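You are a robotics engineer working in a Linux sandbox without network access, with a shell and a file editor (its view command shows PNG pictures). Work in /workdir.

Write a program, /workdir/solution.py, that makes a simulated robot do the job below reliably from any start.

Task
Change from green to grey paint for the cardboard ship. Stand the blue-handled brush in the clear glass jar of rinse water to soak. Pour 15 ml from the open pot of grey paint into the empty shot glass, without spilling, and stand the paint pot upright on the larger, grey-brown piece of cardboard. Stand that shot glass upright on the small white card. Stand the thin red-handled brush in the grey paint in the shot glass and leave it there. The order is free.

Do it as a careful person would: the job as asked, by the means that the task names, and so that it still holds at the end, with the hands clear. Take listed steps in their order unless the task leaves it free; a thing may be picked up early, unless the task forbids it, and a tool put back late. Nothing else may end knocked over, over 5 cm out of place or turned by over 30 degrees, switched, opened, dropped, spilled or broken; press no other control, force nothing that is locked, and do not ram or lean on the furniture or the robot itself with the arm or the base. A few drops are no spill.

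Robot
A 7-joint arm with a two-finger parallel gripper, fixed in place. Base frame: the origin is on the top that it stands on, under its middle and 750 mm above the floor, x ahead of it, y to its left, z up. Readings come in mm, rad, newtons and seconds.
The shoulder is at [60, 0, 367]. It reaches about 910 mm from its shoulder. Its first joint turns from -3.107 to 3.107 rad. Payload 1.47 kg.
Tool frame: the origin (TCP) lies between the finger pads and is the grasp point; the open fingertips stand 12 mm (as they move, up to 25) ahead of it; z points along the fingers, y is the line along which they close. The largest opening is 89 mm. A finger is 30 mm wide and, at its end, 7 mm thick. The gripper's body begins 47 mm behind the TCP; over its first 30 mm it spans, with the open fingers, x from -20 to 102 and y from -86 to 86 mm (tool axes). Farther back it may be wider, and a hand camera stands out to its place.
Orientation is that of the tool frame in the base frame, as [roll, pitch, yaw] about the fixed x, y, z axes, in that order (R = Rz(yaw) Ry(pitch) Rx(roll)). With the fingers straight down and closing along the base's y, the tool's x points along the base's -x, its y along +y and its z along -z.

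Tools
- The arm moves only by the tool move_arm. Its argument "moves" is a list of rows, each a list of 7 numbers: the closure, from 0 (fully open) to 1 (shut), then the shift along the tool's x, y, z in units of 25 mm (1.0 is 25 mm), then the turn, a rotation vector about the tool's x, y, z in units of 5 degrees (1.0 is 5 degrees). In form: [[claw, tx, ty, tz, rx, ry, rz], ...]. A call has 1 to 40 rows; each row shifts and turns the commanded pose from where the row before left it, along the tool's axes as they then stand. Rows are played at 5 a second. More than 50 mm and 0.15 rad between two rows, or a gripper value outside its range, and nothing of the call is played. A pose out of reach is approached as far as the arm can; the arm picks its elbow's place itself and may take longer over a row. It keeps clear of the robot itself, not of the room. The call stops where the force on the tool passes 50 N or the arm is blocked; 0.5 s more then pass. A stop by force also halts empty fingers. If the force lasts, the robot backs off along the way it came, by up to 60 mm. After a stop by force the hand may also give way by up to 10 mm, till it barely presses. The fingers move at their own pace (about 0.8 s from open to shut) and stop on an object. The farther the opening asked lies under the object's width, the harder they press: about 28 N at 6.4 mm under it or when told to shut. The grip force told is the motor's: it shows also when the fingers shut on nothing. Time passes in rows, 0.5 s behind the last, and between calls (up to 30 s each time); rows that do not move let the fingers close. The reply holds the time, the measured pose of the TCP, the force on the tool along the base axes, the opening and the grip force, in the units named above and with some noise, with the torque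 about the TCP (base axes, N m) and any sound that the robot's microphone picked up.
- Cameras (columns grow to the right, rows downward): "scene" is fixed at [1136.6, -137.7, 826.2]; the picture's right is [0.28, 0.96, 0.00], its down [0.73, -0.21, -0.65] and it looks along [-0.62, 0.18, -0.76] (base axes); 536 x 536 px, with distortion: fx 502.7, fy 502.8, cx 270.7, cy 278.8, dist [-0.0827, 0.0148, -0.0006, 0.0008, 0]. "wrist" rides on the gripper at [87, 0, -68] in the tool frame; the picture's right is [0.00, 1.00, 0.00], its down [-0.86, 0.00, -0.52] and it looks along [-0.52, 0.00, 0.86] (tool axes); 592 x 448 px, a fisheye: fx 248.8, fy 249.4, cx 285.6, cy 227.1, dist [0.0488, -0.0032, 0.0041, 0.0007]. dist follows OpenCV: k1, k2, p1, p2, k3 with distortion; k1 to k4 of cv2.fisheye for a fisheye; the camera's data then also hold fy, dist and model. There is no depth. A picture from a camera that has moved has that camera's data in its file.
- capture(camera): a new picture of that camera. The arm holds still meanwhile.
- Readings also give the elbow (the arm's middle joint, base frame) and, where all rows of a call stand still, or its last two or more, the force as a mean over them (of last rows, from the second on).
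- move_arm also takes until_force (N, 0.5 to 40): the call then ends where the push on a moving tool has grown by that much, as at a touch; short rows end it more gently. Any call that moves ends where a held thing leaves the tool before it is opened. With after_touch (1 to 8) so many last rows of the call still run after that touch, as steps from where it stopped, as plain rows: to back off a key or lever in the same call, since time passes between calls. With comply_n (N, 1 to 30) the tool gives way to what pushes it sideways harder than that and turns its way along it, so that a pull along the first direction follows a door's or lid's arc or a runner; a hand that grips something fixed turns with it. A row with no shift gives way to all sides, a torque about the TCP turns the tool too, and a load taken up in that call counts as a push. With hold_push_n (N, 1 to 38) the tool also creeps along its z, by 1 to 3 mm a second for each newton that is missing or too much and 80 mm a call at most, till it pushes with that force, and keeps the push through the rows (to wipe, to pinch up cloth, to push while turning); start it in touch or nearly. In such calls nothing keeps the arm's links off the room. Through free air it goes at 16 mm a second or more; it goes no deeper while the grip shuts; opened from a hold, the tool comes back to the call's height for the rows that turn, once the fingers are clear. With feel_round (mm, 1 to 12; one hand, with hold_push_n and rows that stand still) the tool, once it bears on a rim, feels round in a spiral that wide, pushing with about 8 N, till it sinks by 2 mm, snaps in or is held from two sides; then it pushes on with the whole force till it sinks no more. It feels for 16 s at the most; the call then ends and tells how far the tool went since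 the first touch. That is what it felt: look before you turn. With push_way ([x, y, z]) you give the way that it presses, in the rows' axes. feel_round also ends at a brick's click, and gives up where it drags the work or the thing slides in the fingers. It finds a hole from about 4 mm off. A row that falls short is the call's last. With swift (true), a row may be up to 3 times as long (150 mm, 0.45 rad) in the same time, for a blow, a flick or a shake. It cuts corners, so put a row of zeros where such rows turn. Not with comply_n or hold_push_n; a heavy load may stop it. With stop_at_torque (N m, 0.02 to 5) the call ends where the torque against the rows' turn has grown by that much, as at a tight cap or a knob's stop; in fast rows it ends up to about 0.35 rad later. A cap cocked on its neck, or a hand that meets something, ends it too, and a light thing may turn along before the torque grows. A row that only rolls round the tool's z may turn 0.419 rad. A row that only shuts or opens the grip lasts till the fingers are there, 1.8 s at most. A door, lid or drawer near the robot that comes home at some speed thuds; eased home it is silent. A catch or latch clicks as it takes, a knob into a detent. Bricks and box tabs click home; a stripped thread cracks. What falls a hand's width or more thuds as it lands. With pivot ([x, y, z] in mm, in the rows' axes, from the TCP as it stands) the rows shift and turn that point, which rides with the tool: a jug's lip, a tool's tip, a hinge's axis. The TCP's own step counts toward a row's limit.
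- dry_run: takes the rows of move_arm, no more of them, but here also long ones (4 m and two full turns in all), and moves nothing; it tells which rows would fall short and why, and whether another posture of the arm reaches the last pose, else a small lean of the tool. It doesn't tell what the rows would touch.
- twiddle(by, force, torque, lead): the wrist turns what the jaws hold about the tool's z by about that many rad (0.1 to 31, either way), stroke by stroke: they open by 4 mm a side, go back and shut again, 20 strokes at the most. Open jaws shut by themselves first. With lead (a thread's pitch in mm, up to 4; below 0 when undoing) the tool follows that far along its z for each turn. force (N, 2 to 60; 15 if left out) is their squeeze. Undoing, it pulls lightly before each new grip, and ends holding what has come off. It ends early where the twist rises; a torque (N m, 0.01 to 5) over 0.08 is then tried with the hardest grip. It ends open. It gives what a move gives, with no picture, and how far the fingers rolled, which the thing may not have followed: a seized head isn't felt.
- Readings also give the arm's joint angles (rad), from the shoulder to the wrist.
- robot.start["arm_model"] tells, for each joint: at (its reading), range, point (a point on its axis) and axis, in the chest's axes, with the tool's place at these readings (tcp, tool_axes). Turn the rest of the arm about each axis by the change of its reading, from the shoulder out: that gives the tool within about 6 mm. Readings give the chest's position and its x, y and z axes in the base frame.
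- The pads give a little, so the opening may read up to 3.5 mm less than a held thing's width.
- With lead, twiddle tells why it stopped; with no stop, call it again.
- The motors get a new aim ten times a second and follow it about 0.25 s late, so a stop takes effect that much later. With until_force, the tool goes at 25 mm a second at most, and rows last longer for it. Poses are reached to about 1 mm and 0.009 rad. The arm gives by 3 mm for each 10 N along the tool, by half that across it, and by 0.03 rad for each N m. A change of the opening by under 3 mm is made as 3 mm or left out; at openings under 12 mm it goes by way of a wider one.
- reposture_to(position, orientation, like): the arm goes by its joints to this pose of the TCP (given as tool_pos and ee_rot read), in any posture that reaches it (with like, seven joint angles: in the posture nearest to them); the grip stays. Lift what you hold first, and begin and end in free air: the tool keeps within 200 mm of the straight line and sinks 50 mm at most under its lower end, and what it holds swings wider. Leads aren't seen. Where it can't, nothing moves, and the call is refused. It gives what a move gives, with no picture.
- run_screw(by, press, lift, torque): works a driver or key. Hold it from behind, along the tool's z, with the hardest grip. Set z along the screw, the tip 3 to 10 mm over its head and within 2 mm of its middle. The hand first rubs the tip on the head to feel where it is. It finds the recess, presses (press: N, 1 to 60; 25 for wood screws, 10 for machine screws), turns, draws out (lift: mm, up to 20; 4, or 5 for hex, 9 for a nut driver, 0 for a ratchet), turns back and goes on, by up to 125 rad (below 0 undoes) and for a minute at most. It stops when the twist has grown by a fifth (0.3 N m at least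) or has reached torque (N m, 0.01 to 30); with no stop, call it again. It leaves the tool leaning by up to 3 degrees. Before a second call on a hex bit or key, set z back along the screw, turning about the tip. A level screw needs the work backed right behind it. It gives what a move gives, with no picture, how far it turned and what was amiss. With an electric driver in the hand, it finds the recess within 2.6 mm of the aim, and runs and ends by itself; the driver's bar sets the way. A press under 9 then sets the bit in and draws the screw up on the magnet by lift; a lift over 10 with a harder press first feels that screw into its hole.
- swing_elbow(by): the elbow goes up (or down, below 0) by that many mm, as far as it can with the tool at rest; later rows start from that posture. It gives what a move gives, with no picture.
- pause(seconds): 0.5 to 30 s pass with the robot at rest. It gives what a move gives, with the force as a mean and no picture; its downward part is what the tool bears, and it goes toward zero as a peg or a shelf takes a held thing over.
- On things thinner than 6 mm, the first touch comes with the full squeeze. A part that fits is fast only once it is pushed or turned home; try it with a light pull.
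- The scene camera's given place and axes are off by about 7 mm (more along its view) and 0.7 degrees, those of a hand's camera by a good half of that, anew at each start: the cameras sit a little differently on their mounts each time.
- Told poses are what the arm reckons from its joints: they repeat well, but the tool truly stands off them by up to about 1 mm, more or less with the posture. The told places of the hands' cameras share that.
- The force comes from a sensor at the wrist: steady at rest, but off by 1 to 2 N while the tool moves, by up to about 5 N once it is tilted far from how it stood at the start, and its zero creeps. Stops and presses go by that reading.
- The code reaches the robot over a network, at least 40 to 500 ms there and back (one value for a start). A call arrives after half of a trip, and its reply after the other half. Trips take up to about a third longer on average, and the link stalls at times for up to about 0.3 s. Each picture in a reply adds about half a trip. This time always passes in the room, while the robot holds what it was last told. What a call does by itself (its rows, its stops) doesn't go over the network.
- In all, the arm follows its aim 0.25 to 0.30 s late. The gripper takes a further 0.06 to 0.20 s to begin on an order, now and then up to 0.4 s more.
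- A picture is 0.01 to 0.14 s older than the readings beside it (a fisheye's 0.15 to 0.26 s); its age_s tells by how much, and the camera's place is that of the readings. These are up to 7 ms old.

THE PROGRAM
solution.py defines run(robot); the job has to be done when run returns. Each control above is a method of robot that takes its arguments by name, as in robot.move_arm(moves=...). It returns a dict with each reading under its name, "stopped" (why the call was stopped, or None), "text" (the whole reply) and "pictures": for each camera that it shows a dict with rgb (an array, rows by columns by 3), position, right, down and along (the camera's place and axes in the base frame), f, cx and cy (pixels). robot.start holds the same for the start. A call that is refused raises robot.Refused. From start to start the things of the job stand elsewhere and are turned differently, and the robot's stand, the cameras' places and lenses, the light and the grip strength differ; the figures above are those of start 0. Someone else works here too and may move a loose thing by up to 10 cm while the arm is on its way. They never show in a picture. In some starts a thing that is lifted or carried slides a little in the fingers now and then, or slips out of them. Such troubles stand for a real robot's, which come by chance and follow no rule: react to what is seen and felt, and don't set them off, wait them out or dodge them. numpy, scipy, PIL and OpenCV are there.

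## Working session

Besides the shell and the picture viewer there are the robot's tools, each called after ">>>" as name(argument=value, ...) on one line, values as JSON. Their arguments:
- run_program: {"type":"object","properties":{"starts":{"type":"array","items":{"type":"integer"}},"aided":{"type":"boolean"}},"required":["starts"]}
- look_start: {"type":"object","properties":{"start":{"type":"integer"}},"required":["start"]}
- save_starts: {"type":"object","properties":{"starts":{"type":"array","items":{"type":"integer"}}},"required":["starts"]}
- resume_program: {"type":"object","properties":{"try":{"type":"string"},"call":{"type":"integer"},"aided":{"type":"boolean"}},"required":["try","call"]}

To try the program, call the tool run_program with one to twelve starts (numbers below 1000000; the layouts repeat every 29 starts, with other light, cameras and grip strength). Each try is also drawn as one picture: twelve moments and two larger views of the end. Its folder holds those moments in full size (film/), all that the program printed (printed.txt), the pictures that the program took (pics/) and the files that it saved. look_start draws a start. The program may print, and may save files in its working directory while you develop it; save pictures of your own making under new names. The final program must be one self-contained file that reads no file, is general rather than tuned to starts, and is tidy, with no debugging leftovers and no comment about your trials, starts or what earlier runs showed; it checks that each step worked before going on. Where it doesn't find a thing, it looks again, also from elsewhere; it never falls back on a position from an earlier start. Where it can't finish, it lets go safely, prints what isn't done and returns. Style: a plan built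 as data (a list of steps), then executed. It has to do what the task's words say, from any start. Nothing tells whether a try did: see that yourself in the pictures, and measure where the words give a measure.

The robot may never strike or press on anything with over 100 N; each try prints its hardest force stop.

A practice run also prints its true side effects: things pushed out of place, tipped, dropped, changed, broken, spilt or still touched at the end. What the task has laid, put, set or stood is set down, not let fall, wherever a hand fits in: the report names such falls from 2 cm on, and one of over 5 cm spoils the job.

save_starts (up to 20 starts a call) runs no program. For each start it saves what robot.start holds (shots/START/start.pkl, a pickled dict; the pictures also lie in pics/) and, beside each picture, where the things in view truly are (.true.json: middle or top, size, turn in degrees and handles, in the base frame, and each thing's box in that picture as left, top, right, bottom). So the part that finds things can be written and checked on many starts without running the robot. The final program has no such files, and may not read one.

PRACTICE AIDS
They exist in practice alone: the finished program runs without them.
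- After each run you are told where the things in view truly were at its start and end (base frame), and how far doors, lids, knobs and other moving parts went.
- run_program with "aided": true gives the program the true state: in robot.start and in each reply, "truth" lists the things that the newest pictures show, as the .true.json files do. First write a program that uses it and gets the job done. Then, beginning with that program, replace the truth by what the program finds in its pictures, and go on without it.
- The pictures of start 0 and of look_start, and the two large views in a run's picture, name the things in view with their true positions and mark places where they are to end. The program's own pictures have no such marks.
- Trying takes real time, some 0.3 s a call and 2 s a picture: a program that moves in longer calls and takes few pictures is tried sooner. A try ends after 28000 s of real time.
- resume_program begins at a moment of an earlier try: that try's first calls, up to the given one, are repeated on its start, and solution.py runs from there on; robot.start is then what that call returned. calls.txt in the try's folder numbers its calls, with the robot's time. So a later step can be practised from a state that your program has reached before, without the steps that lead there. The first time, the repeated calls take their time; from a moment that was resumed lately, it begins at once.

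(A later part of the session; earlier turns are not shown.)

View /workdir/view/a.png

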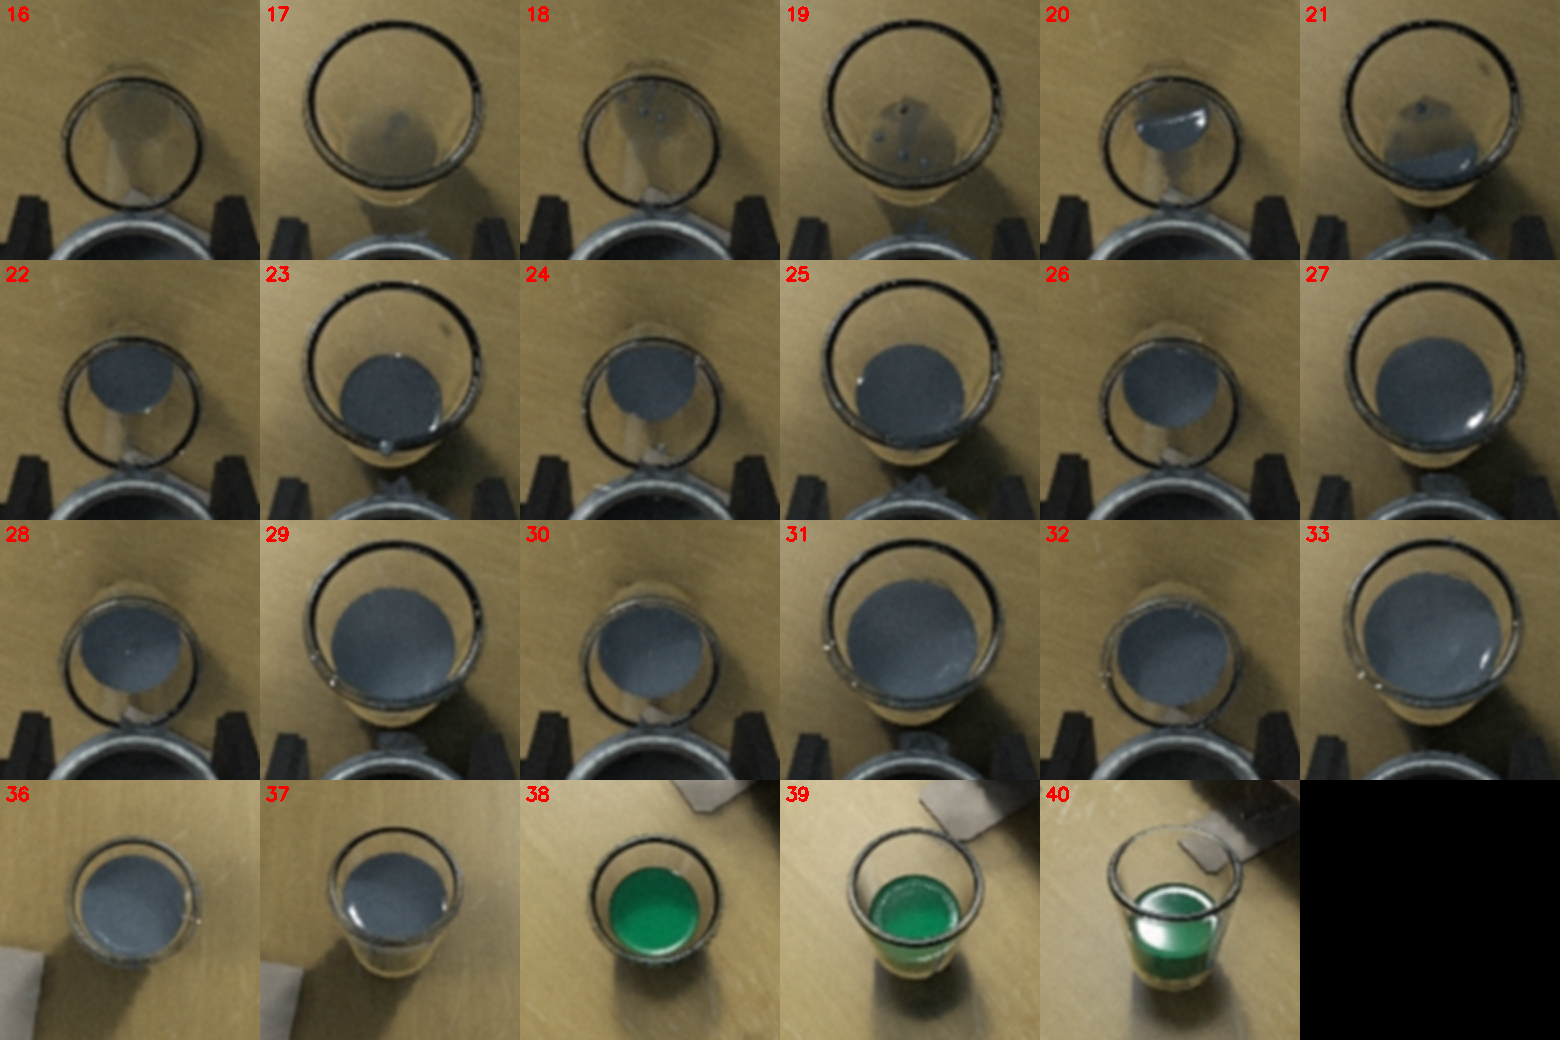

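```bash
cd /workdir; ls; ls dev dev/parts runs; wc -l dev/head.py dev/parts/*.py dev/devlog.py; cat dev/head.py dev/parts/05_things.py dev/parts/10_geometry.py dev/parts/20_view.py
```

```text
dev
pics
runs
shots
solution.py
start0
view
dev:
base0.py
cal.pkl
cam.py
data.py
deskdir.py
devlog.py
head.py
kin.py
lib0.py
mk.sh
mklib.sh
mont.py
parts
r_cal.py
r_dry.py
r_survey.py
show.py
survey_run.py
t9.py
t_cal.py
t_carve.py
t_desk.py
t_find.py
t_fing.py
t_near.py
t_plan.py
t_reach.py
t_wood.py

dev/parts:
05_things.py
10_geometry.py
20_view.py
25_calib.py
30_find.py
40_arm.py
45_survey.py
50_desk.py
60_plan.py
70_job.py

runs:
003_start0
004_start16
005_start16
006_start1
006_start8
007_start1
007_start8
008_start1
008_start11
008_start12
008_start18
008_start20
008_start22
008_start3
008_start9
009_start0
009_start10
009_start13
009_start14
009_start15
009_start2
009_start4
009_start5
009_start6
009_start7
009_start8
010_start8
011_start4
012_start4
013_start4
014_start4
   22 dev/head.py
   50 dev/parts/05_things.py
   59 dev/parts/10_geometry.py
   69 dev/parts/20_view.py
   23 dev/parts/25_calib.py
  179 dev/parts/30_find.py
  185 dev/parts/40_arm.py
   32 dev/parts/45_survey.py
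  117 dev/parts/50_desk.py
  304 dev/parts/60_plan.py
  190 dev/parts/70_job.py
   44 dev/devlog.py
 1274 total
from dataclasses import dataclass

import cv2
import numpy as np
from scipy import ndimage, optimize
from scipy.spatial import cKDTree
from scipy.spatial.transform import Rotation
DEG = np.pi / 180
UP = np.array([0.0, 0.0, 1.0])
SHOULDER = np.array([60.0, 0.0, 367.0])
OPENING = 89.0
MOUNT = np.array([87.0, 0.0, -68.0])
SURVEY_HEIGHT = 305.0
CELL = 7.0
STAND = (-160, -130, 60), (150, 255, 125)
REACH = 649.0                               # of the wrist, from the shoulder
PAD = 15.0                                  # half the width of a finger
LIP = 17.5                                  # radius of the pot's pouring edge
PAST = 4.0                                  # how far the lip is held past the middle of the glass
STEEP = 12 * DEG                            # the lean of a brush on its way into a vessel
RELEASE = 50.0                              # the opening that lets a standing brush go
SURE = 0.3                                  # the least score of a sighting that is trusted
# ---------------------------------------------------------------- the things of the job (mm)

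@dataclass(frozen=True, eq=False)
class Vessel:
    name: str
    radius: float       # widest outer radius
    top: float          # height of the rim
    rim: float          # radius of the line that the rim shows in a picture
    mouth: float        # inner radius at the rim
    floor: float        # height of the inner floor
    floor_radius: float
    gape: float = 80.0  # the opening with which the hand comes to it


@dataclass(frozen=True)
class Sheet:
    name: str
    length: float
    width: float
    top: float


@dataclass(frozen=True)
class Brush:
    name: str
    length: float
    head: float         # bristles and ferrule
    radius: float
    channel: int        # the colour of the handle: 0 red, 2 blue
    pinches: tuple      # where it may be taken, from the tip
    gape: float = 32.0


POT = Vessel("grey paint pot", 22.0, 50.0, 17.8, 17.0, 2.0, 20.0)
GLASS = Vessel("shot glass", 21.3, 50.0, 19.3, 18.0, 8.0, 14.0)
JAR = Vessel("rinse jar", 32.0, 85.0, 27.5, 26.0, 4.0, 27.0)
CARDBOARD = Sheet("cardboard", 150.0, 90.0, 3.0)
CARD = Sheet("white card", 110.0, 70.0, 2.0)
RED = Brush("red brush", 188.0, 51.0, 3.0, 0, (100, 125))
BLUE = Brush("blue brush", 253.0, 51.0, 4.0, 2, (130, 160))
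THINGS = (CARD, CARDBOARD, POT, JAR, GLASS, RED, BLUE)


@dataclass
class Sighting:
    centre: np.ndarray  # on the desk
    heading: float      # of a sheet's long side, or towards a brush's bristles
    score: float


# ---------------------------------------------------------------- geometry

def unit(v):
    return v / np.linalg.norm(v, axis=-1, keepdims=True)


def turn(vector):
    """Rotation matrices of rotation vectors."""
    vector = np.asarray(vector, float)
    return Rotation.from_rotvec(vector.reshape(-1, 3)).as_matrix().reshape(vector.shape + (3,))


def turn_between(a, b):
    """Rotation vectors, in base axes, that take the orientations a to b."""
    m = b @ np.swapaxes(a, -1, -2)
    return Rotation.from_matrix(m.reshape(-1, 3, 3)).as_rotvec().reshape(m.shape[:-1])


def wrap(angle):
    return (angle + np.pi) % (2 * np.pi) - np.pi


def level(heading):
    """Horizontal unit vectors."""
    heading = np.asarray(heading, float)
    return np.stack([np.cos(heading), np.sin(heading), np.zeros_like(heading)], -1)


def at(xy, z):
    return np.array([xy[0], xy[1], z], float)


def bearing(p):
    """Direction of a place as seen from the shoulder."""
    return np.arctan2(p[..., 1] - SHOULDER[1], p[..., 0] - SHOULDER[0])


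def span(p):
    """Horizontal distance of a place from the shoulder."""
    return np.hypot(p[..., 0] - SHOULDER[0], p[..., 1] - SHOULDER[1])


def polar(radius, heading, z):
    return at(SHOULDER, z) + np.asarray(radius)[..., None] * level(heading)


def facing(heading, pitch):
    """Tool orientation that points along heading, pitch below level, with the camera on top."""
    heading, pitch = np.broadcast_arrays(np.asarray(heading, float), np.asarray(pitch, float))
    s, c = np.sin(pitch)[..., None], np.cos(pitch)[..., None]
    x, z = s * level(heading) + c * UP, c * level(heading) - s * UP
    return np.stack([x, np.cross(z, x), z], -1)


def fingertip(width):
    """How far the fingertips stand ahead of the TCP."""
    return np.interp(width, [0, 22, 44, 67, OPENING], [25, 24.5, 22.5, 18.5, 12])


# ---------------------------------------------------------------- pictures

class View:
    """A picture together with the camera that took it."""

    def __init__(self, picture, p, frame, width, mount):
        self.p, self.frame, self.width = p, frame, width
        self.rgb = np.asarray(picture["rgb"], np.float32)
        u, _, v = np.linalg.svd(np.array([picture["right"], picture["down"], picture["along"]], float))
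        self.axes = u @ v
        self.focus = np.array([picture["f"], picture.get("fy", picture["f"])])
        self.middle = np.array([picture["cx"], picture["cy"]])
        self.dist = np.array(picture["dist"], float)
        self.log = np.log(cv2.GaussianBlur(self.rgb, (0, 0), 0.7) + 8)
        red, green, blue = np.moveaxis(self.log, -1, 0)
        yellow = green - blue - 0.6 * np.abs(red - green - 0.1)
        plain = (yellow > 0.22) & (green > 3.5)
        self.wood = yellow / (np.percentile(yellow[plain], 60) if plain.sum() > 500 else 0.36)
        self.wood_shade = np.median(self.rgb[plain, 1]) if plain.sum() > 500 else 130.0
        self.green, self.red = green - np.maximum(red, blue), red - np.maximum(green, blue)
        self.seat(mount)

    def project(self, points):
        q = (np.asarray(points, float) - self.place) @ self.axes.T
        r = np.hypot(q[..., 0], q[..., 1]) + 1e-9
        t = np.arctan2(r, q[..., 2])
        gain = t * np.polyval([*self.dist[3::-1], 1], t * t) / r
        uv = q[..., :2] * gain[..., None] * self.focus + self.middle
        uv[t > 1.1] = -1000
        return uv

    def hide(self, low, high):
        """Marks a box, given in the tool's axes, as blocking the sight."""
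        ticks = [np.linspace(a, b, 6) for a, b in zip(low, high)]
        uv = self.project(self.p + np.stack(np.meshgrid(*ticks), -1).reshape(-1, 3) @ self.frame.T)
        uv = uv[uv[:, 0] > -999]
        if len(uv) > 2:
            cv2.fillConvexPoly(self.clear, cv2.convexHull(uv.round().astype(np.int32)), 0)

    def seat(self, mount):
        """Sets the camera's place on the hand, and masks the hand in the picture."""
        self.place = self.p + self.frame @ mount
        self.clear = np.ones(self.rgb.shape[:2], np.float32)
        self.clear[int(self.project([self.p + self.frame @ (22, 0, -40.5)])[0, 1]):] = 0
        half, tip = self.width / 2, fingertip(self.width)
        for s in (1, -1):
            self.hide((-17, s * (half - 1), tip - 38), (17, s * (half + 12), tip + 2))
            self.hide((-18, s * half, tip - 60), (20, s * (half + 24), tip - 34))
            self.hide((-16, s * half, tip - 75), (20, s * (half + 45), tip - 54))

    def read(self, points, *layers):
        """The layers' values at points in space, followed by where those points are in sight."""
        uv = self.project(points).astype(np.float32)
        shape, count = uv.shape[:-1], uv.size // 2
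        flat = np.resize(uv, (-(-count // 1024), 1024, 2))
        values = []
        for layer in layers + (self.clear,):
            taken = cv2.remap(layer, flat, None, cv2.INTER_LINEAR)
            values.append(taken.reshape((-1,) + layer.shape[2:])[:count].reshape(shape + layer.shape[2:]))
        return (*values[:-1], values[-1] > 0.99)


def lattice(centre, half, step, z):
    """A square of points at one height; rows run along x and columns along y."""
    ticks = np.arange(-half, half + step / 2, step)
    x, y = np.meshgrid(centre[0] + ticks, centre[1] + ticks, indexing="ij")
    return np.stack([x, y, np.full_like(x, z)], -1)
```

```bash
cd /workdir; cat dev/parts/25_calib.py dev/parts/30_find.py
```

```text
def camera_mount(views):
    """Where the camera truly sits in the tool frame, from the outline of the open fingers."""
    view = views[-1]
    bright = np.minimum(np.max([view.rgb.mean(2) for view in views], 0), np.float32(90))
    edge, outward, half = [], [], view.width / 2 + 0.7
    for s in (1, -1):
        for run_, normal in (([(x, s * half, 12) for x in np.linspace(-12, 11, 12)], (0, -0.7 * s, 0.7)),
                             ([(-15, s * half, z) for z in np.linspace(-16, 9, 12)], (-0.7, -0.7 * s, 0)),
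                             ([(15, s * (half + y), 12) for y in np.linspace(3, 5.5, 8)], (0.7, 0, 0.7)),
                             ([(15, s * (half + 7), z) for z in np.linspace(1, 9, 6)], (0.7, 0.7 * s, 0))):
            edge += run_
            outward += [normal] * len(run_)
    edge, outward = view.p + np.array(edge) @ view.frame.T, np.array(outward) @ view.frame.T
    best = np.zeros(3)
    for step, count, gap in ((1.5, 9, 1.5), (0.5, 4, 0.7), (0.15, 5, 0.4)):
        ticks = step * np.arange(-count, count + 1)
        shifts = best + np.stack(np.meshgrid(ticks, ticks, ticks), -1).reshape(-1, 3)
        seen = edge - (shifts @ view.axes)[:, None]
        contrast = view.read(seen + gap * outward, bright)[0] - view.read(seen - gap * outward, bright)[0]
        best = shifts[np.argmax(contrast.mean(1))]
    return (view.place + best @ view.axes - view.p) @ view.frame


# ---------------------------------------------------------------- finding things

def disc(radius):
    size = 2 * max(1, int(round(radius))) + 1
    return cv2.getStructuringElement(cv2.MORPH_ELLIPSE, (size, size))


def ring_kernel(radius, step):
    ticks = step * np.arange(-int(radius / step) - 2, int(radius / step) + 3)
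    kernel = np.maximum(0, 1 - np.abs(np.hypot(ticks[:, None], ticks) - radius) / step)
    return (kernel / kernel.sum()).astype(np.float32)


def smear(image, kernel):
    return cv2.filter2D(np.asarray(image, np.float32), -1, kernel, borderType=cv2.BORDER_CONSTANT)


def ramp(value, low, high):
    return np.clip((value - low) / (high - low), 0, 1)


def fuse(views, grid, evidence, reach=480):
    """The mean over the views of evidence(view, grid) -> (values, seen); near views count more."""
    total, weights = np.zeros((2,) + grid.shape[:2], np.float32)
    for view in views:
        distance = np.linalg.norm(grid[..., :2] - view.place[:2], axis=-1)
        near = distance < reach
        if near.sum() < 100:
            continue
        box = ndimage.find_objects(near.astype(np.int8))[0]
        values, seen = evidence(view, grid[box])
        weight = seen * np.maximum(1 - distance[box] / reach, 0)
        total[box] += weight * values
        weights[box] += weight
    return total / np.maximum(weights, 0.3), weights > 0.1


def vessel_evidence(thing, step, slack):
    """Scores places by a thin rim of the vessel's size, bright for the pot and dark for glass, and by what is under it."""
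    def evidence(view, grid):
        shade, seen = view.read(grid + thing.top * UP, view.log[..., 1].copy())
        hat = cv2.MORPH_TOPHAT if thing is POT else cv2.MORPH_BLACKHAT
        line = ramp(cv2.morphologyEx(shade, hat, disc(4.5 / step)), 0.03, 0.22) * seen
        on, inside, outside = (ring_kernel(thing.rim + d, step) for d in (0, -6, 7))
        shown = smear(seen, on)
        rim = smear(line, on) / np.maximum(shown, 0.5) - 0.5 * (smear(line, inside) + smear(line, outside))
        rim = cv2.dilate(rim, disc(slack / step))
        green, red, wood, _ = view.read(grid + 0.4 * thing.top * UP, view.green, view.red, view.wood)
        core = disc(0.45 * thing.radius / step) / disc(0.45 * thing.radius / step).sum()
        if thing is POT:
            body = smear(ramp(wood, 0.6, 0.3) * ramp(green, 0.2, 0.08) * ramp(red, 0.5, 0.3), core) ** 2
        elif thing is GLASS:
            capped = view.read(grid + thing.top * UP, view.red)[0]
            body = smear(ramp(green, 0.3, 0.15) * ramp(capped, 0.5, 0.35), core) ** 2
        else:
            body = smear(ramp(green, -0.08, 0.06), core)
        lit = smear(ramp(shade - np.log(view.wood_shade + 8), -1.2, -0.8) * seen, outside) / np.maximum(smear(seen, outside), 0.3)
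        return np.maximum(rim, 0) * body * lit ** 2, shown > 0.55
    return evidence


def centre_rim(thing, view, centre):
    """The rim's centre from one near picture, to a fraction of a millimetre."""
    sign = 1 if thing is POT else -1
    around = level(np.arange(0, 360, 6) * DEG)
    shade = view.rgb.mean(2)
    shade = np.log(shade + 25)
    for step, count in ((0.7, 6), (0.15, 5)):
        centres = lattice(centre, step * count, step, centre[2]).reshape(-1, 1, 3)
        (on, seen), (inner, _), (outer, clear) = (view.read(centres + thing.top * UP + (thing.rim + d) * around, shade)
                                                  for d in (0, -2.2, 2.4))
        line = np.minimum(sign * (on - inner), sign * (on - outer) + 0.1)
        centre = centres[np.argmax((np.clip(line, 0, 0.7) * (seen & clear)).mean(1)), 0]
    return centre


def find_vessel(thing, views, centre, half, step, may_hold):
    grid = lattice(centre, half + 2 * thing.radius, step, centre[2])
    score = fuse(views, grid, vessel_evidence(thing, step, 4 if len(views) > 1 else 1))[0] * may_hold(thing, grid)
    score = cv2.GaussianBlur(score, (0, 0), 0.7)
    best = np.unravel_index(np.argmax(score), score.shape)
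    return Sighting(centre_rim(thing, views[0], grid[best]) if len(views) == 1 else grid[best], 0.0, float(score[best]))


def box_kernel(length, width, heading, step):
    reach = int(np.hypot(length, width) / 2 / step) + 1
    ticks = step * np.arange(-reach, reach + 1)
    along = ticks[:, None] * np.cos(heading) + ticks * np.sin(heading)
    across = ticks * np.cos(heading) - ticks[:, None] * np.sin(heading)
    return np.maximum(np.abs(along) - length / 2, np.abs(across) - width / 2)


def find_sheet(thing, views, centre, half, step, may_hold):
    """A rectangle of the sheet's size that is plain and not wood, with wood around it."""
    step = 2.25 * step
    grid = lattice(centre, half + thing.length / 2, step, thing.top)

    def woody(view, points):
        wood, seen = view.read(points, view.wood)
        return ramp(wood, 0.15, 0.6), seen

    def papery(view, points):
        log, wood, seen = view.read(points, view.log, view.wood)
        rough = cv2.morphologyEx(log[..., 1], cv2.MORPH_GRADIENT, disc(1))
        pale = log[..., 1] - np.log(view.wood_shade + 8)
        tone = ramp(pale, -0.05, 0.15) if thing is CARD else ramp(pale, 0.45, 0.25) * ramp(pale, -1.3, -0.9)
        return ramp(wood, 0.6, 0.3) * ramp(rough, 0.22, 0.1) * tone, seen

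    (wood, seen), (paper, _) = fuse(views, grid, woody), fuse(views, grid, papery)
    best, possible = Sighting(at(centre, 0), 0.0, -1.0), may_hold(thing, grid)
    for heading in np.arange(0, 180, 5) * DEG:
        outside = box_kernel(thing.length + 24, thing.width + 24, heading, step) + 12
        parts = [part / part.sum() for part in (outside < -4, (outside > -9) & (outside < 0), (outside > 0) & (outside < 9))]
        filled = smear(paper, parts[0]) / np.maximum(smear(seen, parts[0]), 0.7)
        border = (smear(wood, parts[2]) / np.maximum(smear(seen, parts[2]), 0.6)
                  - smear(wood, parts[1]) / np.maximum(smear(seen, parts[1]), 0.6))
        score = filled * border * possible
        peak = np.unravel_index(np.argmax(score), score.shape)
        if score[peak] > best.score:
            best = Sighting(at(grid[peak], 0), heading, float(score[peak]))
    return best


def handle_colour(thing, view):
    """1 where a picture has the colour of the brush's handle."""
    log = view.log
    return ramp(log[..., thing.channel] - np.maximum(log[..., 1], log[..., 2 - thing.channel]), 0.25, 0.6)


def find_brush(thing, views, centre, half, step, may_hold):
    """A thin line of the handle's colour and length, with the head at one end and nothing at the other."""
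    grid = lattice(centre, half + thing.length / 2, step, thing.radius)

    def coloured(view, points):
        tint, sight = view.read(points, handle_colour(thing, view))
        return cv2.dilate(tint, disc(1)) if len(views) > 1 else tint, sight

    def darker(view, points):
        log, wood, sight = view.read(points, view.log, view.wood)
        dark = cv2.morphologyEx(log[..., 1], cv2.MORPH_BLACKHAT, disc(9 / step))
        plain = cv2.morphologyEx(wood, cv2.MORPH_BLACKHAT, disc(9 / step))
        return np.maximum(ramp(dark, 0.15, 0.45), ramp(plain, 0.15, 0.5)), sight

    (colour, seen), (head, _) = fuse(views, grid, coloured), fuse(views, grid, darker)

    def sample(layer, points):
        return ndimage.map_coordinates(layer, np.moveaxis((points - grid[0, 0])[..., :2] / step, -1, 0), order=1)

    thin = colour - cv2.morphologyEx(colour, cv2.MORPH_OPEN, disc(10 / step))
    labels, _ = ndimage.label((thin > 0.3) & may_hold(thing, grid), np.ones((3, 3)))
    best = Sighting(at(centre, 0), 0.0, 0.0)
    for label in np.flatnonzero(np.bincount(labels.ravel()) * step ** 2 > 100)[1:]:
        points = grid[labels == label]
        for _ in range(3):
            middle = points.mean(0)
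            axis = np.linalg.svd(points - middle, full_matrices=False)[2][0]
            offsets = grid - middle
            beside = np.abs(offsets @ np.cross(UP, axis)) < thing.radius + 3
            points = grid[beside & (thin > 0.3) & (np.abs(offsets @ axis) < thing.length - thing.head)]
        for way in (axis, -axis):
            along = np.arange(-thing.length - 20, thing.length + 20, 1.0)
            line = middle + along[:, None] * way
            handle, length = int(thing.length - thing.head), int(thing.length)
            on = sample(seen.astype(np.float32), line)
            tint, mark = sample(thin, line), sample(head, line) * (1 - sample(colour, line))
            fit = (np.correlate((2 * tint - 0.8) * on, np.r_[-np.ones(10), np.ones(handle), -np.ones(length - handle + 10)])
                   + np.correlate(2 * mark * on, np.r_[-np.ones(10), np.zeros(handle), np.ones(length - handle), -np.ones(10)]))
            first = int(np.argmax(fit))
            score = fit[first] / (1.2 * handle + 2.8 * thing.head + 16)
            if score > best.score and tint[first + 10:first + 10 + handle].mean() > 0.35:
                best = Sighting(at(line[first + 10] + (thing.length - 1) / 2 * way, 0), np.arctan2(way[1], way[0]), score)
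    return best


def find(thing, views, centre, half, step, may_hold):
    finder = {Vessel: find_vessel, Sheet: find_sheet, Brush: find_brush}[type(thing)]
    return finder(thing, views, centre, half, step, may_hold)
```

```bash
cd /workdir; cat dev/parts/40_arm.py dev/parts/45_survey.py dev/parts/50_desk.py
```

```text
# ---------------------------------------------------------------- the arm

class Chain:
    """The arm's kinematics, for many postures at once."""

    def __init__(self, start):
        model, axes = start["arm_model"], np.array(start["chest axes"], float).T
        origin = np.array(start["chest position"], float)
        self.zero, self.limits = np.array(model["at"]), np.array(model["range"])
        self.points = np.array(model["point"]) @ axes.T + origin
        self.axes = unit(np.array(model["axis"]) @ axes.T)
        self.cross = np.array([np.cross(np.eye(3), axis) for axis in self.axes])
        self.tcp = axes @ np.array(model["tcp"]) + origin
        self.tool = axes @ np.array(model["tool_axes"]).T

    def forward(self, q):
        """Tool places and orientations, and a point and the direction of each joint's axis."""
        frame, shift = np.tile(np.eye(3), (len(q), 1, 1)), np.zeros((len(q), 3))
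        points, axes = [], []
        for point, axis, cross, angle in zip(self.points, self.axes, self.cross, (q - self.zero).T):
            points.append(frame @ point + shift)
            axes.append(frame @ axis)
            angle = angle[:, None, None]
            frame = frame @ (np.eye(3) + np.sin(angle) * cross + (1 - np.cos(angle)) * (cross @ cross))
            shift = points[-1] - frame @ point
        return frame @ self.tcp + shift, frame @ self.tool, np.stack(points, 1), np.stack(axes, 1)

    @staticmethod
    def seed(p, frame, bend):
        """Elbow-up postures to start solving from, with the wrist bent one way or the other."""
        q = np.tile([0.0, 0.5, 0.0, 1.7, 0.0, 0.0, 0.0], (len(p), 1))
        q[:, 0], q[:, 5] = bearing(p - 247 * frame[:, :, 2]), 0.8 * bend
        side = np.cross(UP, level(q[:, 0]))
        q[:, 6] = np.arctan2(-np.sum(side * frame[:, :, 0], 1), -np.sum(side * frame[:, :, 1], 1))
        return q

    def settle(self, q, error, rounds, ease, before_round=None):
        """Damped least squares within the joints' ranges. error(p, frame) is a shift and a turn, nan where free."""
        low, high = self.limits.T + [[0.08], [-0.08]]
        change = np.zeros_like(q)
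        for _ in range(rounds):
            q = before_round(q) if before_round else q
            p, frame, points, axes = self.forward(q)
            miss = error(p, frame) / (300, 300, 300, 1, 1, 1)
            jacobian = np.concatenate([np.cross(axes, p[:, None] - points) / 300, axes], 2) * ~np.isnan(miss[:, None])
            miss = np.nan_to_num(miss)
            weighted = jacobian * (ease * np.clip(np.where(change > 0, high - q, q - low) / 0.1, 1e-3, 1))[..., None]
            gram = np.swapaxes(jacobian, 1, 2) @ weighted + 2e-4 * np.eye(6)
            change = (weighted @ np.linalg.solve(gram, miss[..., None]))[..., 0]
            change *= np.minimum(1, 0.35 / (np.abs(change).max(1, keepdims=True) + 1e-9))
            q = np.clip(q + change, low, high)
        return q, 300 * np.linalg.norm(miss, axis=1)

    def solve(self, p, frame, q, rounds=30):
        """Postures near q for the poses, and the miss of each in mm."""
        return self.settle(q, lambda now, now_frame: np.hstack([p - now, turn_between(now_frame, frame)]), rounds,
                           np.array([1, 1, 0.03, 1, 1, 1, 1]))

    def bands(self, first, last, upright, count=17):
        """Short ways from postures to postures that hold the height, and keep an axis of the tool upright if one is given."""
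        heights = np.linspace(self.forward(first)[0][:, 2], self.forward(last)[0][:, 2], count, axis=1).ravel()

        def tighten(q):
            q = q.reshape(len(first), count, 7)
            q[:, 0], q[:, -1] = first, last
            q[:, 1:-1] = (q[:, :-2] + q[:, 1:-1] + q[:, 2:]) / 3
            return q.reshape(-1, 7)

        def error(p, frame):
            miss = np.full((len(p), 6), np.nan)
            miss[:, 2] = heights - p[:, 2]
            if upright is not None:
                miss[:, 3:5] = np.cross(frame @ upright, UP)[:, :2]
            return miss

        q = np.linspace(first, last, count, axis=1).reshape(-1, 7)
        return self.settle(q, error, 40, np.array([1, 1, 0.1, 1, 1, 1, 1]), tighten)[0].reshape(len(first), count, 7)

    def corners(self, path):
        """As few of a path's postures as give nearly the same path when joined by straight lines."""
        run_ = np.r_[0, np.cumsum(np.linalg.norm(np.diff(path, axis=0), axis=1) + 1e-6)]
        p, frames, _, _ = self.forward(path)
        short_p, short_frames, _, _ = self.forward(path[0] + (run_ / run_[-1])[:, None] * (path[-1] - path[0]))
        off = np.maximum(np.linalg.norm(p - short_p, axis=1) / 20, np.linalg.norm(turn_between(frames, short_frames), axis=1) / 0.12)
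        if len(path) > 2 and (off.max() > 1 or np.linalg.norm(p[-1] - p[0]) > 400):
            k = np.argmax(off) if off.max() > 1 else len(path) // 2
            return self.corners(path[:k + 1]) + self.corners(path[k:])
        return [path[-1]]


class Trouble(Exception):
    """A step did not work; it may be tried again."""


class Arm:
    """Moves the tool through poses given in the base frame, and takes pictures."""

    def __init__(self, robot):
        self.robot, self.chain = robot, Chain(robot.start)
        self.claw, self.mount = 0.0, MOUNT
        self.note(robot.start)
        self.aim = self.p, self.frame

    def note(self, reply):
        self.p = np.array(reply["tool_pos"], float)
        self.frame = Rotation.from_euler("xyz", reply["ee_rot"]).as_matrix()
        self.q = np.array(reply["joint angles"], float)
        self.width = reply["gripper_width"]
        self.stopped = reply["stopped"]

    def arrived(self, p, frame):
        """Whether the tool stands at the pose; the next rows start from it if so."""
        there = (not self.stopped and np.linalg.norm(self.p - p) < 3
                 and np.linalg.norm(turn_between(self.frame, frame)) < 0.025)
        self.aim = (p, frame) if there else (self.p, self.frame)
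        return there

    def rows(self, way, step, swing):
        """Rows of move_arm that lead straight from pose to pose, and the pose after each."""
        (p, frame), rows, poses = self.aim, [], []
        for goal, goal_frame in way:
            shift, spin = goal - p, turn_between(frame, goal_frame)
            count = int(max(np.linalg.norm(shift) / step, np.linalg.norm(spin) / swing, 0.01) + 0.999)
            for _ in range(count):
                row = [self.claw, *(shift @ frame / count / 25), *(spin @ frame / count / (5 * DEG))]
                rows.append([float(value) for value in row])
                p, frame = p + shift / count, turn(spin / count) @ frame
                poses.append((p, frame))
        return rows, poses

    def attempt(self, way, step=48, swing=0.14, **options):
        """Goes along the poses; tells whether the last one was reached."""
        rows, poses = self.rows(way, step, swing)
        for first in range(0, len(rows), 40):
            self.note(self.robot.move_arm(moves=rows[first:first + 40], **options))
            if not self.arrived(*poses[min(first + 40, len(rows)) - 1]):
                return False
        return True

    def follow(self, way, step=48, swing=0.14, **options):
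        if not self.attempt(way, step, swing, **options):
            raise Trouble(f"the arm stopped short ({self.stopped or 'out of reach'})")

    def go(self, p, frame=None, **options):
        self.follow([(p, self.aim[1] if frame is None else frame)], **options)

    def touch(self, p, force):
        """Creeps towards a place; tells whether something was met on the way."""
        self.attempt([(p, self.aim[1])], step=1.5, until_force=force)
        return bool(self.stopped)

    def can_follow(self, way):
        rows, _ = self.rows(way, 1e4, 2.0)
        return "would fall short" not in self.robot.dry_run(moves=rows)

    def swing_to(self, q, pose=None):
        """Goes by the joints to a posture; by way of rows where the arm will not."""
        p, frame = pose or [value[0] for value in self.chain.forward(q[None])[:2]]
        try:
            self.note(self.robot.reposture_to(position=p.tolist(), like=q.tolist(),
                                              orientation=Rotation.from_matrix(frame).as_euler("xyz").tolist()))
        except self.robot.Refused as why:
            print('  refused', why)
            between = self.chain.forward(np.linspace(self.q, q, 3 + int(np.abs(q - self.q).max() / 0.1))[1:-1])
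            self.attempt([*zip(*between[:2]), (p, frame)], step=30)
        return self.arrived(p, frame)

    def travel(self, path, pose):
        """Follows a path of postures, which ends in the pose."""
        for q in self.chain.corners(path)[:-1]:
            self.swing_to(q)
            if self.stopped:
                raise Trouble(f"the arm was stopped ({self.stopped})")
        if not self.swing_to(path[-1], pose) and not self.attempt([pose]):
            raise Trouble(f"the arm stopped short ({self.stopped or 'out of reach'})")

    def open_to(self, width):
        self.claw = float(np.clip(1 - width / OPENING, 0, 1))
        self.note(self.robot.move_arm(moves=[[self.claw, 0, 0, 0, 0, 0, 0]] * 2))

    def look(self):
        picture = self.robot.capture(camera="wrist")["pictures"]["wrist"]
        return View(picture, self.p, self.frame, self.width, self.mount)


def desk_sector(views):
    """The bearings between which the far part of the desk lies."""
    bearings = np.arange(-110, 111) * DEG
    ring = polar(np.arange(720, 860, 10.0)[:, None], bearings, 0)
    votes = sum(seen & (wood > 0.7) for wood, seen in (view.read(ring, view.wood) for view in views))
    wood = ndimage.binary_opening((votes >= 2).mean(0) > 0.3, iterations=2)
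    if not wood.any():
        raise Trouble("the desk is not in sight")
    return bearings[wood][[0, -1]]


def survey(arm):
    """Pictures of the whole desk from high above it, and the bearing of its middle."""
    def look_from(radius, heading, pitch):
        p, frame = polar(radius, heading, SURVEY_HEIGHT), facing(heading, pitch * DEG)
        q, _ = arm.chain.solve(p[None], frame[None], arm.chain.seed(p[None], frame[None], 1))
        arm.travel(arm.chain.bands(arm.q[None], q, None)[0], (p, frame))
        return arm.look()

    side = 1 if bearing(arm.p) > 0 else -1
    views = [look_from(380, side * heading * DEG, 73) for heading in (72, 36, 0, -36, -72)]
    low, high = desk_sector(views)
    headings = low + (high - low) * np.array([0.15, 0.55, 0.95])[::side]
    views += [look_from(540, heading, 62) for heading in headings]
    views += [look_from(700, heading, 58) for heading in headings[::-1]]
    views += [look_from(300, headings.mean() + side * heading * DEG, 86) for heading in (-22, 28)]
    arm.mount = camera_mount(views)
    for view in views:
        view.seat(arm.mount)
    return views, headings.mean()


# ---------------------------------------------------------------- the desk and what stands on it

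def desk_top(grid, vote):
    """The rectangle that takes in the most votes for wood."""
    best = np.zeros(vote.shape, bool)
    for heading in np.arange(0, 90) * DEG:
        strips = [np.ones(vote.shape, bool)] * 2
        for k in (0, 1, 0, 1):
            bins = ((grid - grid[0, 0]) @ level(heading + k * np.pi / 2) / CELL).astype(int)
            bins -= bins.min()
            total = np.cumsum(np.bincount(bins.ravel(), (vote * strips[1 - k]).ravel()))
            last = np.argmax(total - np.minimum.accumulate(total))
            strips[k] = (bins > np.argmin(total[:last + 1])) & (bins <= last)
        if vote[strips[0] & strips[1]].sum() > vote[best].sum():
            best = strips[0] & strips[1]
    return best


def block(low, high, step=12):
    ticks = [np.linspace(a, b, int((b - a) / step) + 2) for a, b in zip(low, high)]
    return np.stack(np.meshgrid(*ticks), -1).reshape(-1, 3)


def tube(centre, radius, top):
    ring = centre + radius * level(np.arange(0, 360, 15) * DEG)
    return (ring + np.arange(top, 0, -8.0)[:, None, None] * UP).reshape(-1, 3)


def outside(thing, place, points):
    """How far points lie outside the footprint of a thing."""
    offset = points - place.centre
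    if isinstance(thing, Vessel):
        return np.hypot(offset[..., 0], offset[..., 1]) - thing.radius
    width = thing.width if isinstance(thing, Sheet) else 3 * thing.radius
    return np.maximum(np.abs(offset @ level(place.heading)) - thing.length / 2,
                      np.abs(offset @ level(place.heading + np.pi / 2)) - width / 2)


class Desk:
    """Where the things of the job are, and the room that is not known to be free."""

    def __init__(self, views, heading):
        self.centre = polar(400, heading, 0)
        self.grid = lattice(self.centre, 630, CELL, 0)
        self.heights = np.arange(0, 225, 8.0)
        wood, seen = fuse(views, self.grid, lambda view, points: view.read(points, np.float32(view.wood > 0.68)), 900)
        blue, _ = fuse(views, self.grid, lambda view, points: view.read(points, view.log[..., 2] - view.log[..., 0]), 900)
        self.top = ndimage.binary_erosion(desk_top(self.grid, np.where(seen & (span(self.grid) > 300), wood - 0.35, 0.02)))
        wall = ndimage.binary_opening(blue > 0.3, iterations=5) & (span(self.grid) > 350) & ndimage.binary_dilation(self.top, iterations=7)
        wall = self.grid[wall & ~self.top][::3] + np.arange(0, 500, 25.0)[:, None, None] * UP
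        self.fixed = np.vstack([wall.reshape(-1, 3), block(*STAND), tube(np.zeros(3), 70, 450)])
        self.solid = np.repeat(self.top[..., None], len(self.heights), 2)
        self.sightings = np.zeros(self.solid.shape, np.int16)
        self.accounted = np.zeros(self.top.shape, bool)
        self.places, self.standing, self.trees = {}, {}, {}
        for view in views:
            self.carve(view)

    def carve(self, view):
        """Frees the room through which a picture shows the bare desk."""
        cells = np.nonzero(self.solid)
        bare = cv2.erode(np.float32(view.wood > 0.68), disc(1))
        wood, seen = view.read(self.grid[cells[:2]] + self.heights[cells[2], None] * UP, bare)
        self.solid[cells] = ~(seen & (wood > 0.9))
        self.sightings[cells] += seen
        self.trees = {}

    def may_hold(self, thing, points):
        """Whether the thing can be at these points: on the desk before the robot, and not where another vessel is."""
        cells = np.moveaxis((points - self.grid[0, 0])[..., :2] / CELL, -1, 0)
        free = ndimage.map_coordinates(self.top, cells, order=0) & (points @ unit(at(self.centre, 0)) > 90)
        for other, place in self.places.items():
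            if isinstance(thing, Vessel) and isinstance(other, Vessel) and other is not thing:
                free &= outside(other, place, points) > 8
        return free

    def note(self, thing, place):
        if isinstance(thing, Vessel):
            place.centre[2] = sum(sheet.top for sheet in (CARD, CARDBOARD)
                                  if outside(sheet, self.places[sheet], place.centre) < 0)
        self.places[thing] = place
        self.accounted |= outside(thing, place, self.grid) < 14
        self.trees = {}

    def clutter(self):
        """Points of all that rises from the desk and is not a thing of the job."""
        layer = self.solid[..., 0] & ~self.accounted
        layer = ndimage.binary_dilation(ndimage.binary_opening(layer, np.ones((2, 2)))) & layer
        points = [self.grid[layer]]
        for k, z in list(enumerate(self.heights))[1:]:
            layer = (ndimage.binary_dilation(layer) if k % 2 else layer) & self.solid[..., k] & ~self.accounted
            if z > 125:
                layer &= self.sightings[..., k] >= 4
            points.append(self.grid[layer] + z * UP)
            if k == 2:      # paint may stand in a glass, which the pictures show as free room
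                points += [self.grid[layer] + z * UP for z in (30, 40, GLASS.top)]
        return np.vstack(points)

    def obstacles(self, *but):
        """A search tree of all that is in the way, but for the things named."""
        if but in self.trees:
            return self.trees[but]
        points = [self.fixed, self.clutter()]
        for thing, place in self.places.items():
            if thing in but or isinstance(thing, Sheet):
                continue
            if isinstance(thing, Vessel):
                points.append(tube(place.centre, thing.radius, thing.top))
            elif thing in self.standing:
                points.append(np.linspace(*self.standing[thing], 30))
            else:
                along = np.linspace(-0.5, 0.5, 30)[:, None] * thing.length * level(place.heading)
                points.append(at(place.centre, 2 * thing.radius) + along)
        self.trees[but] = cKDTree(np.vstack(points), balanced_tree=False)
        return self.trees[but]
```

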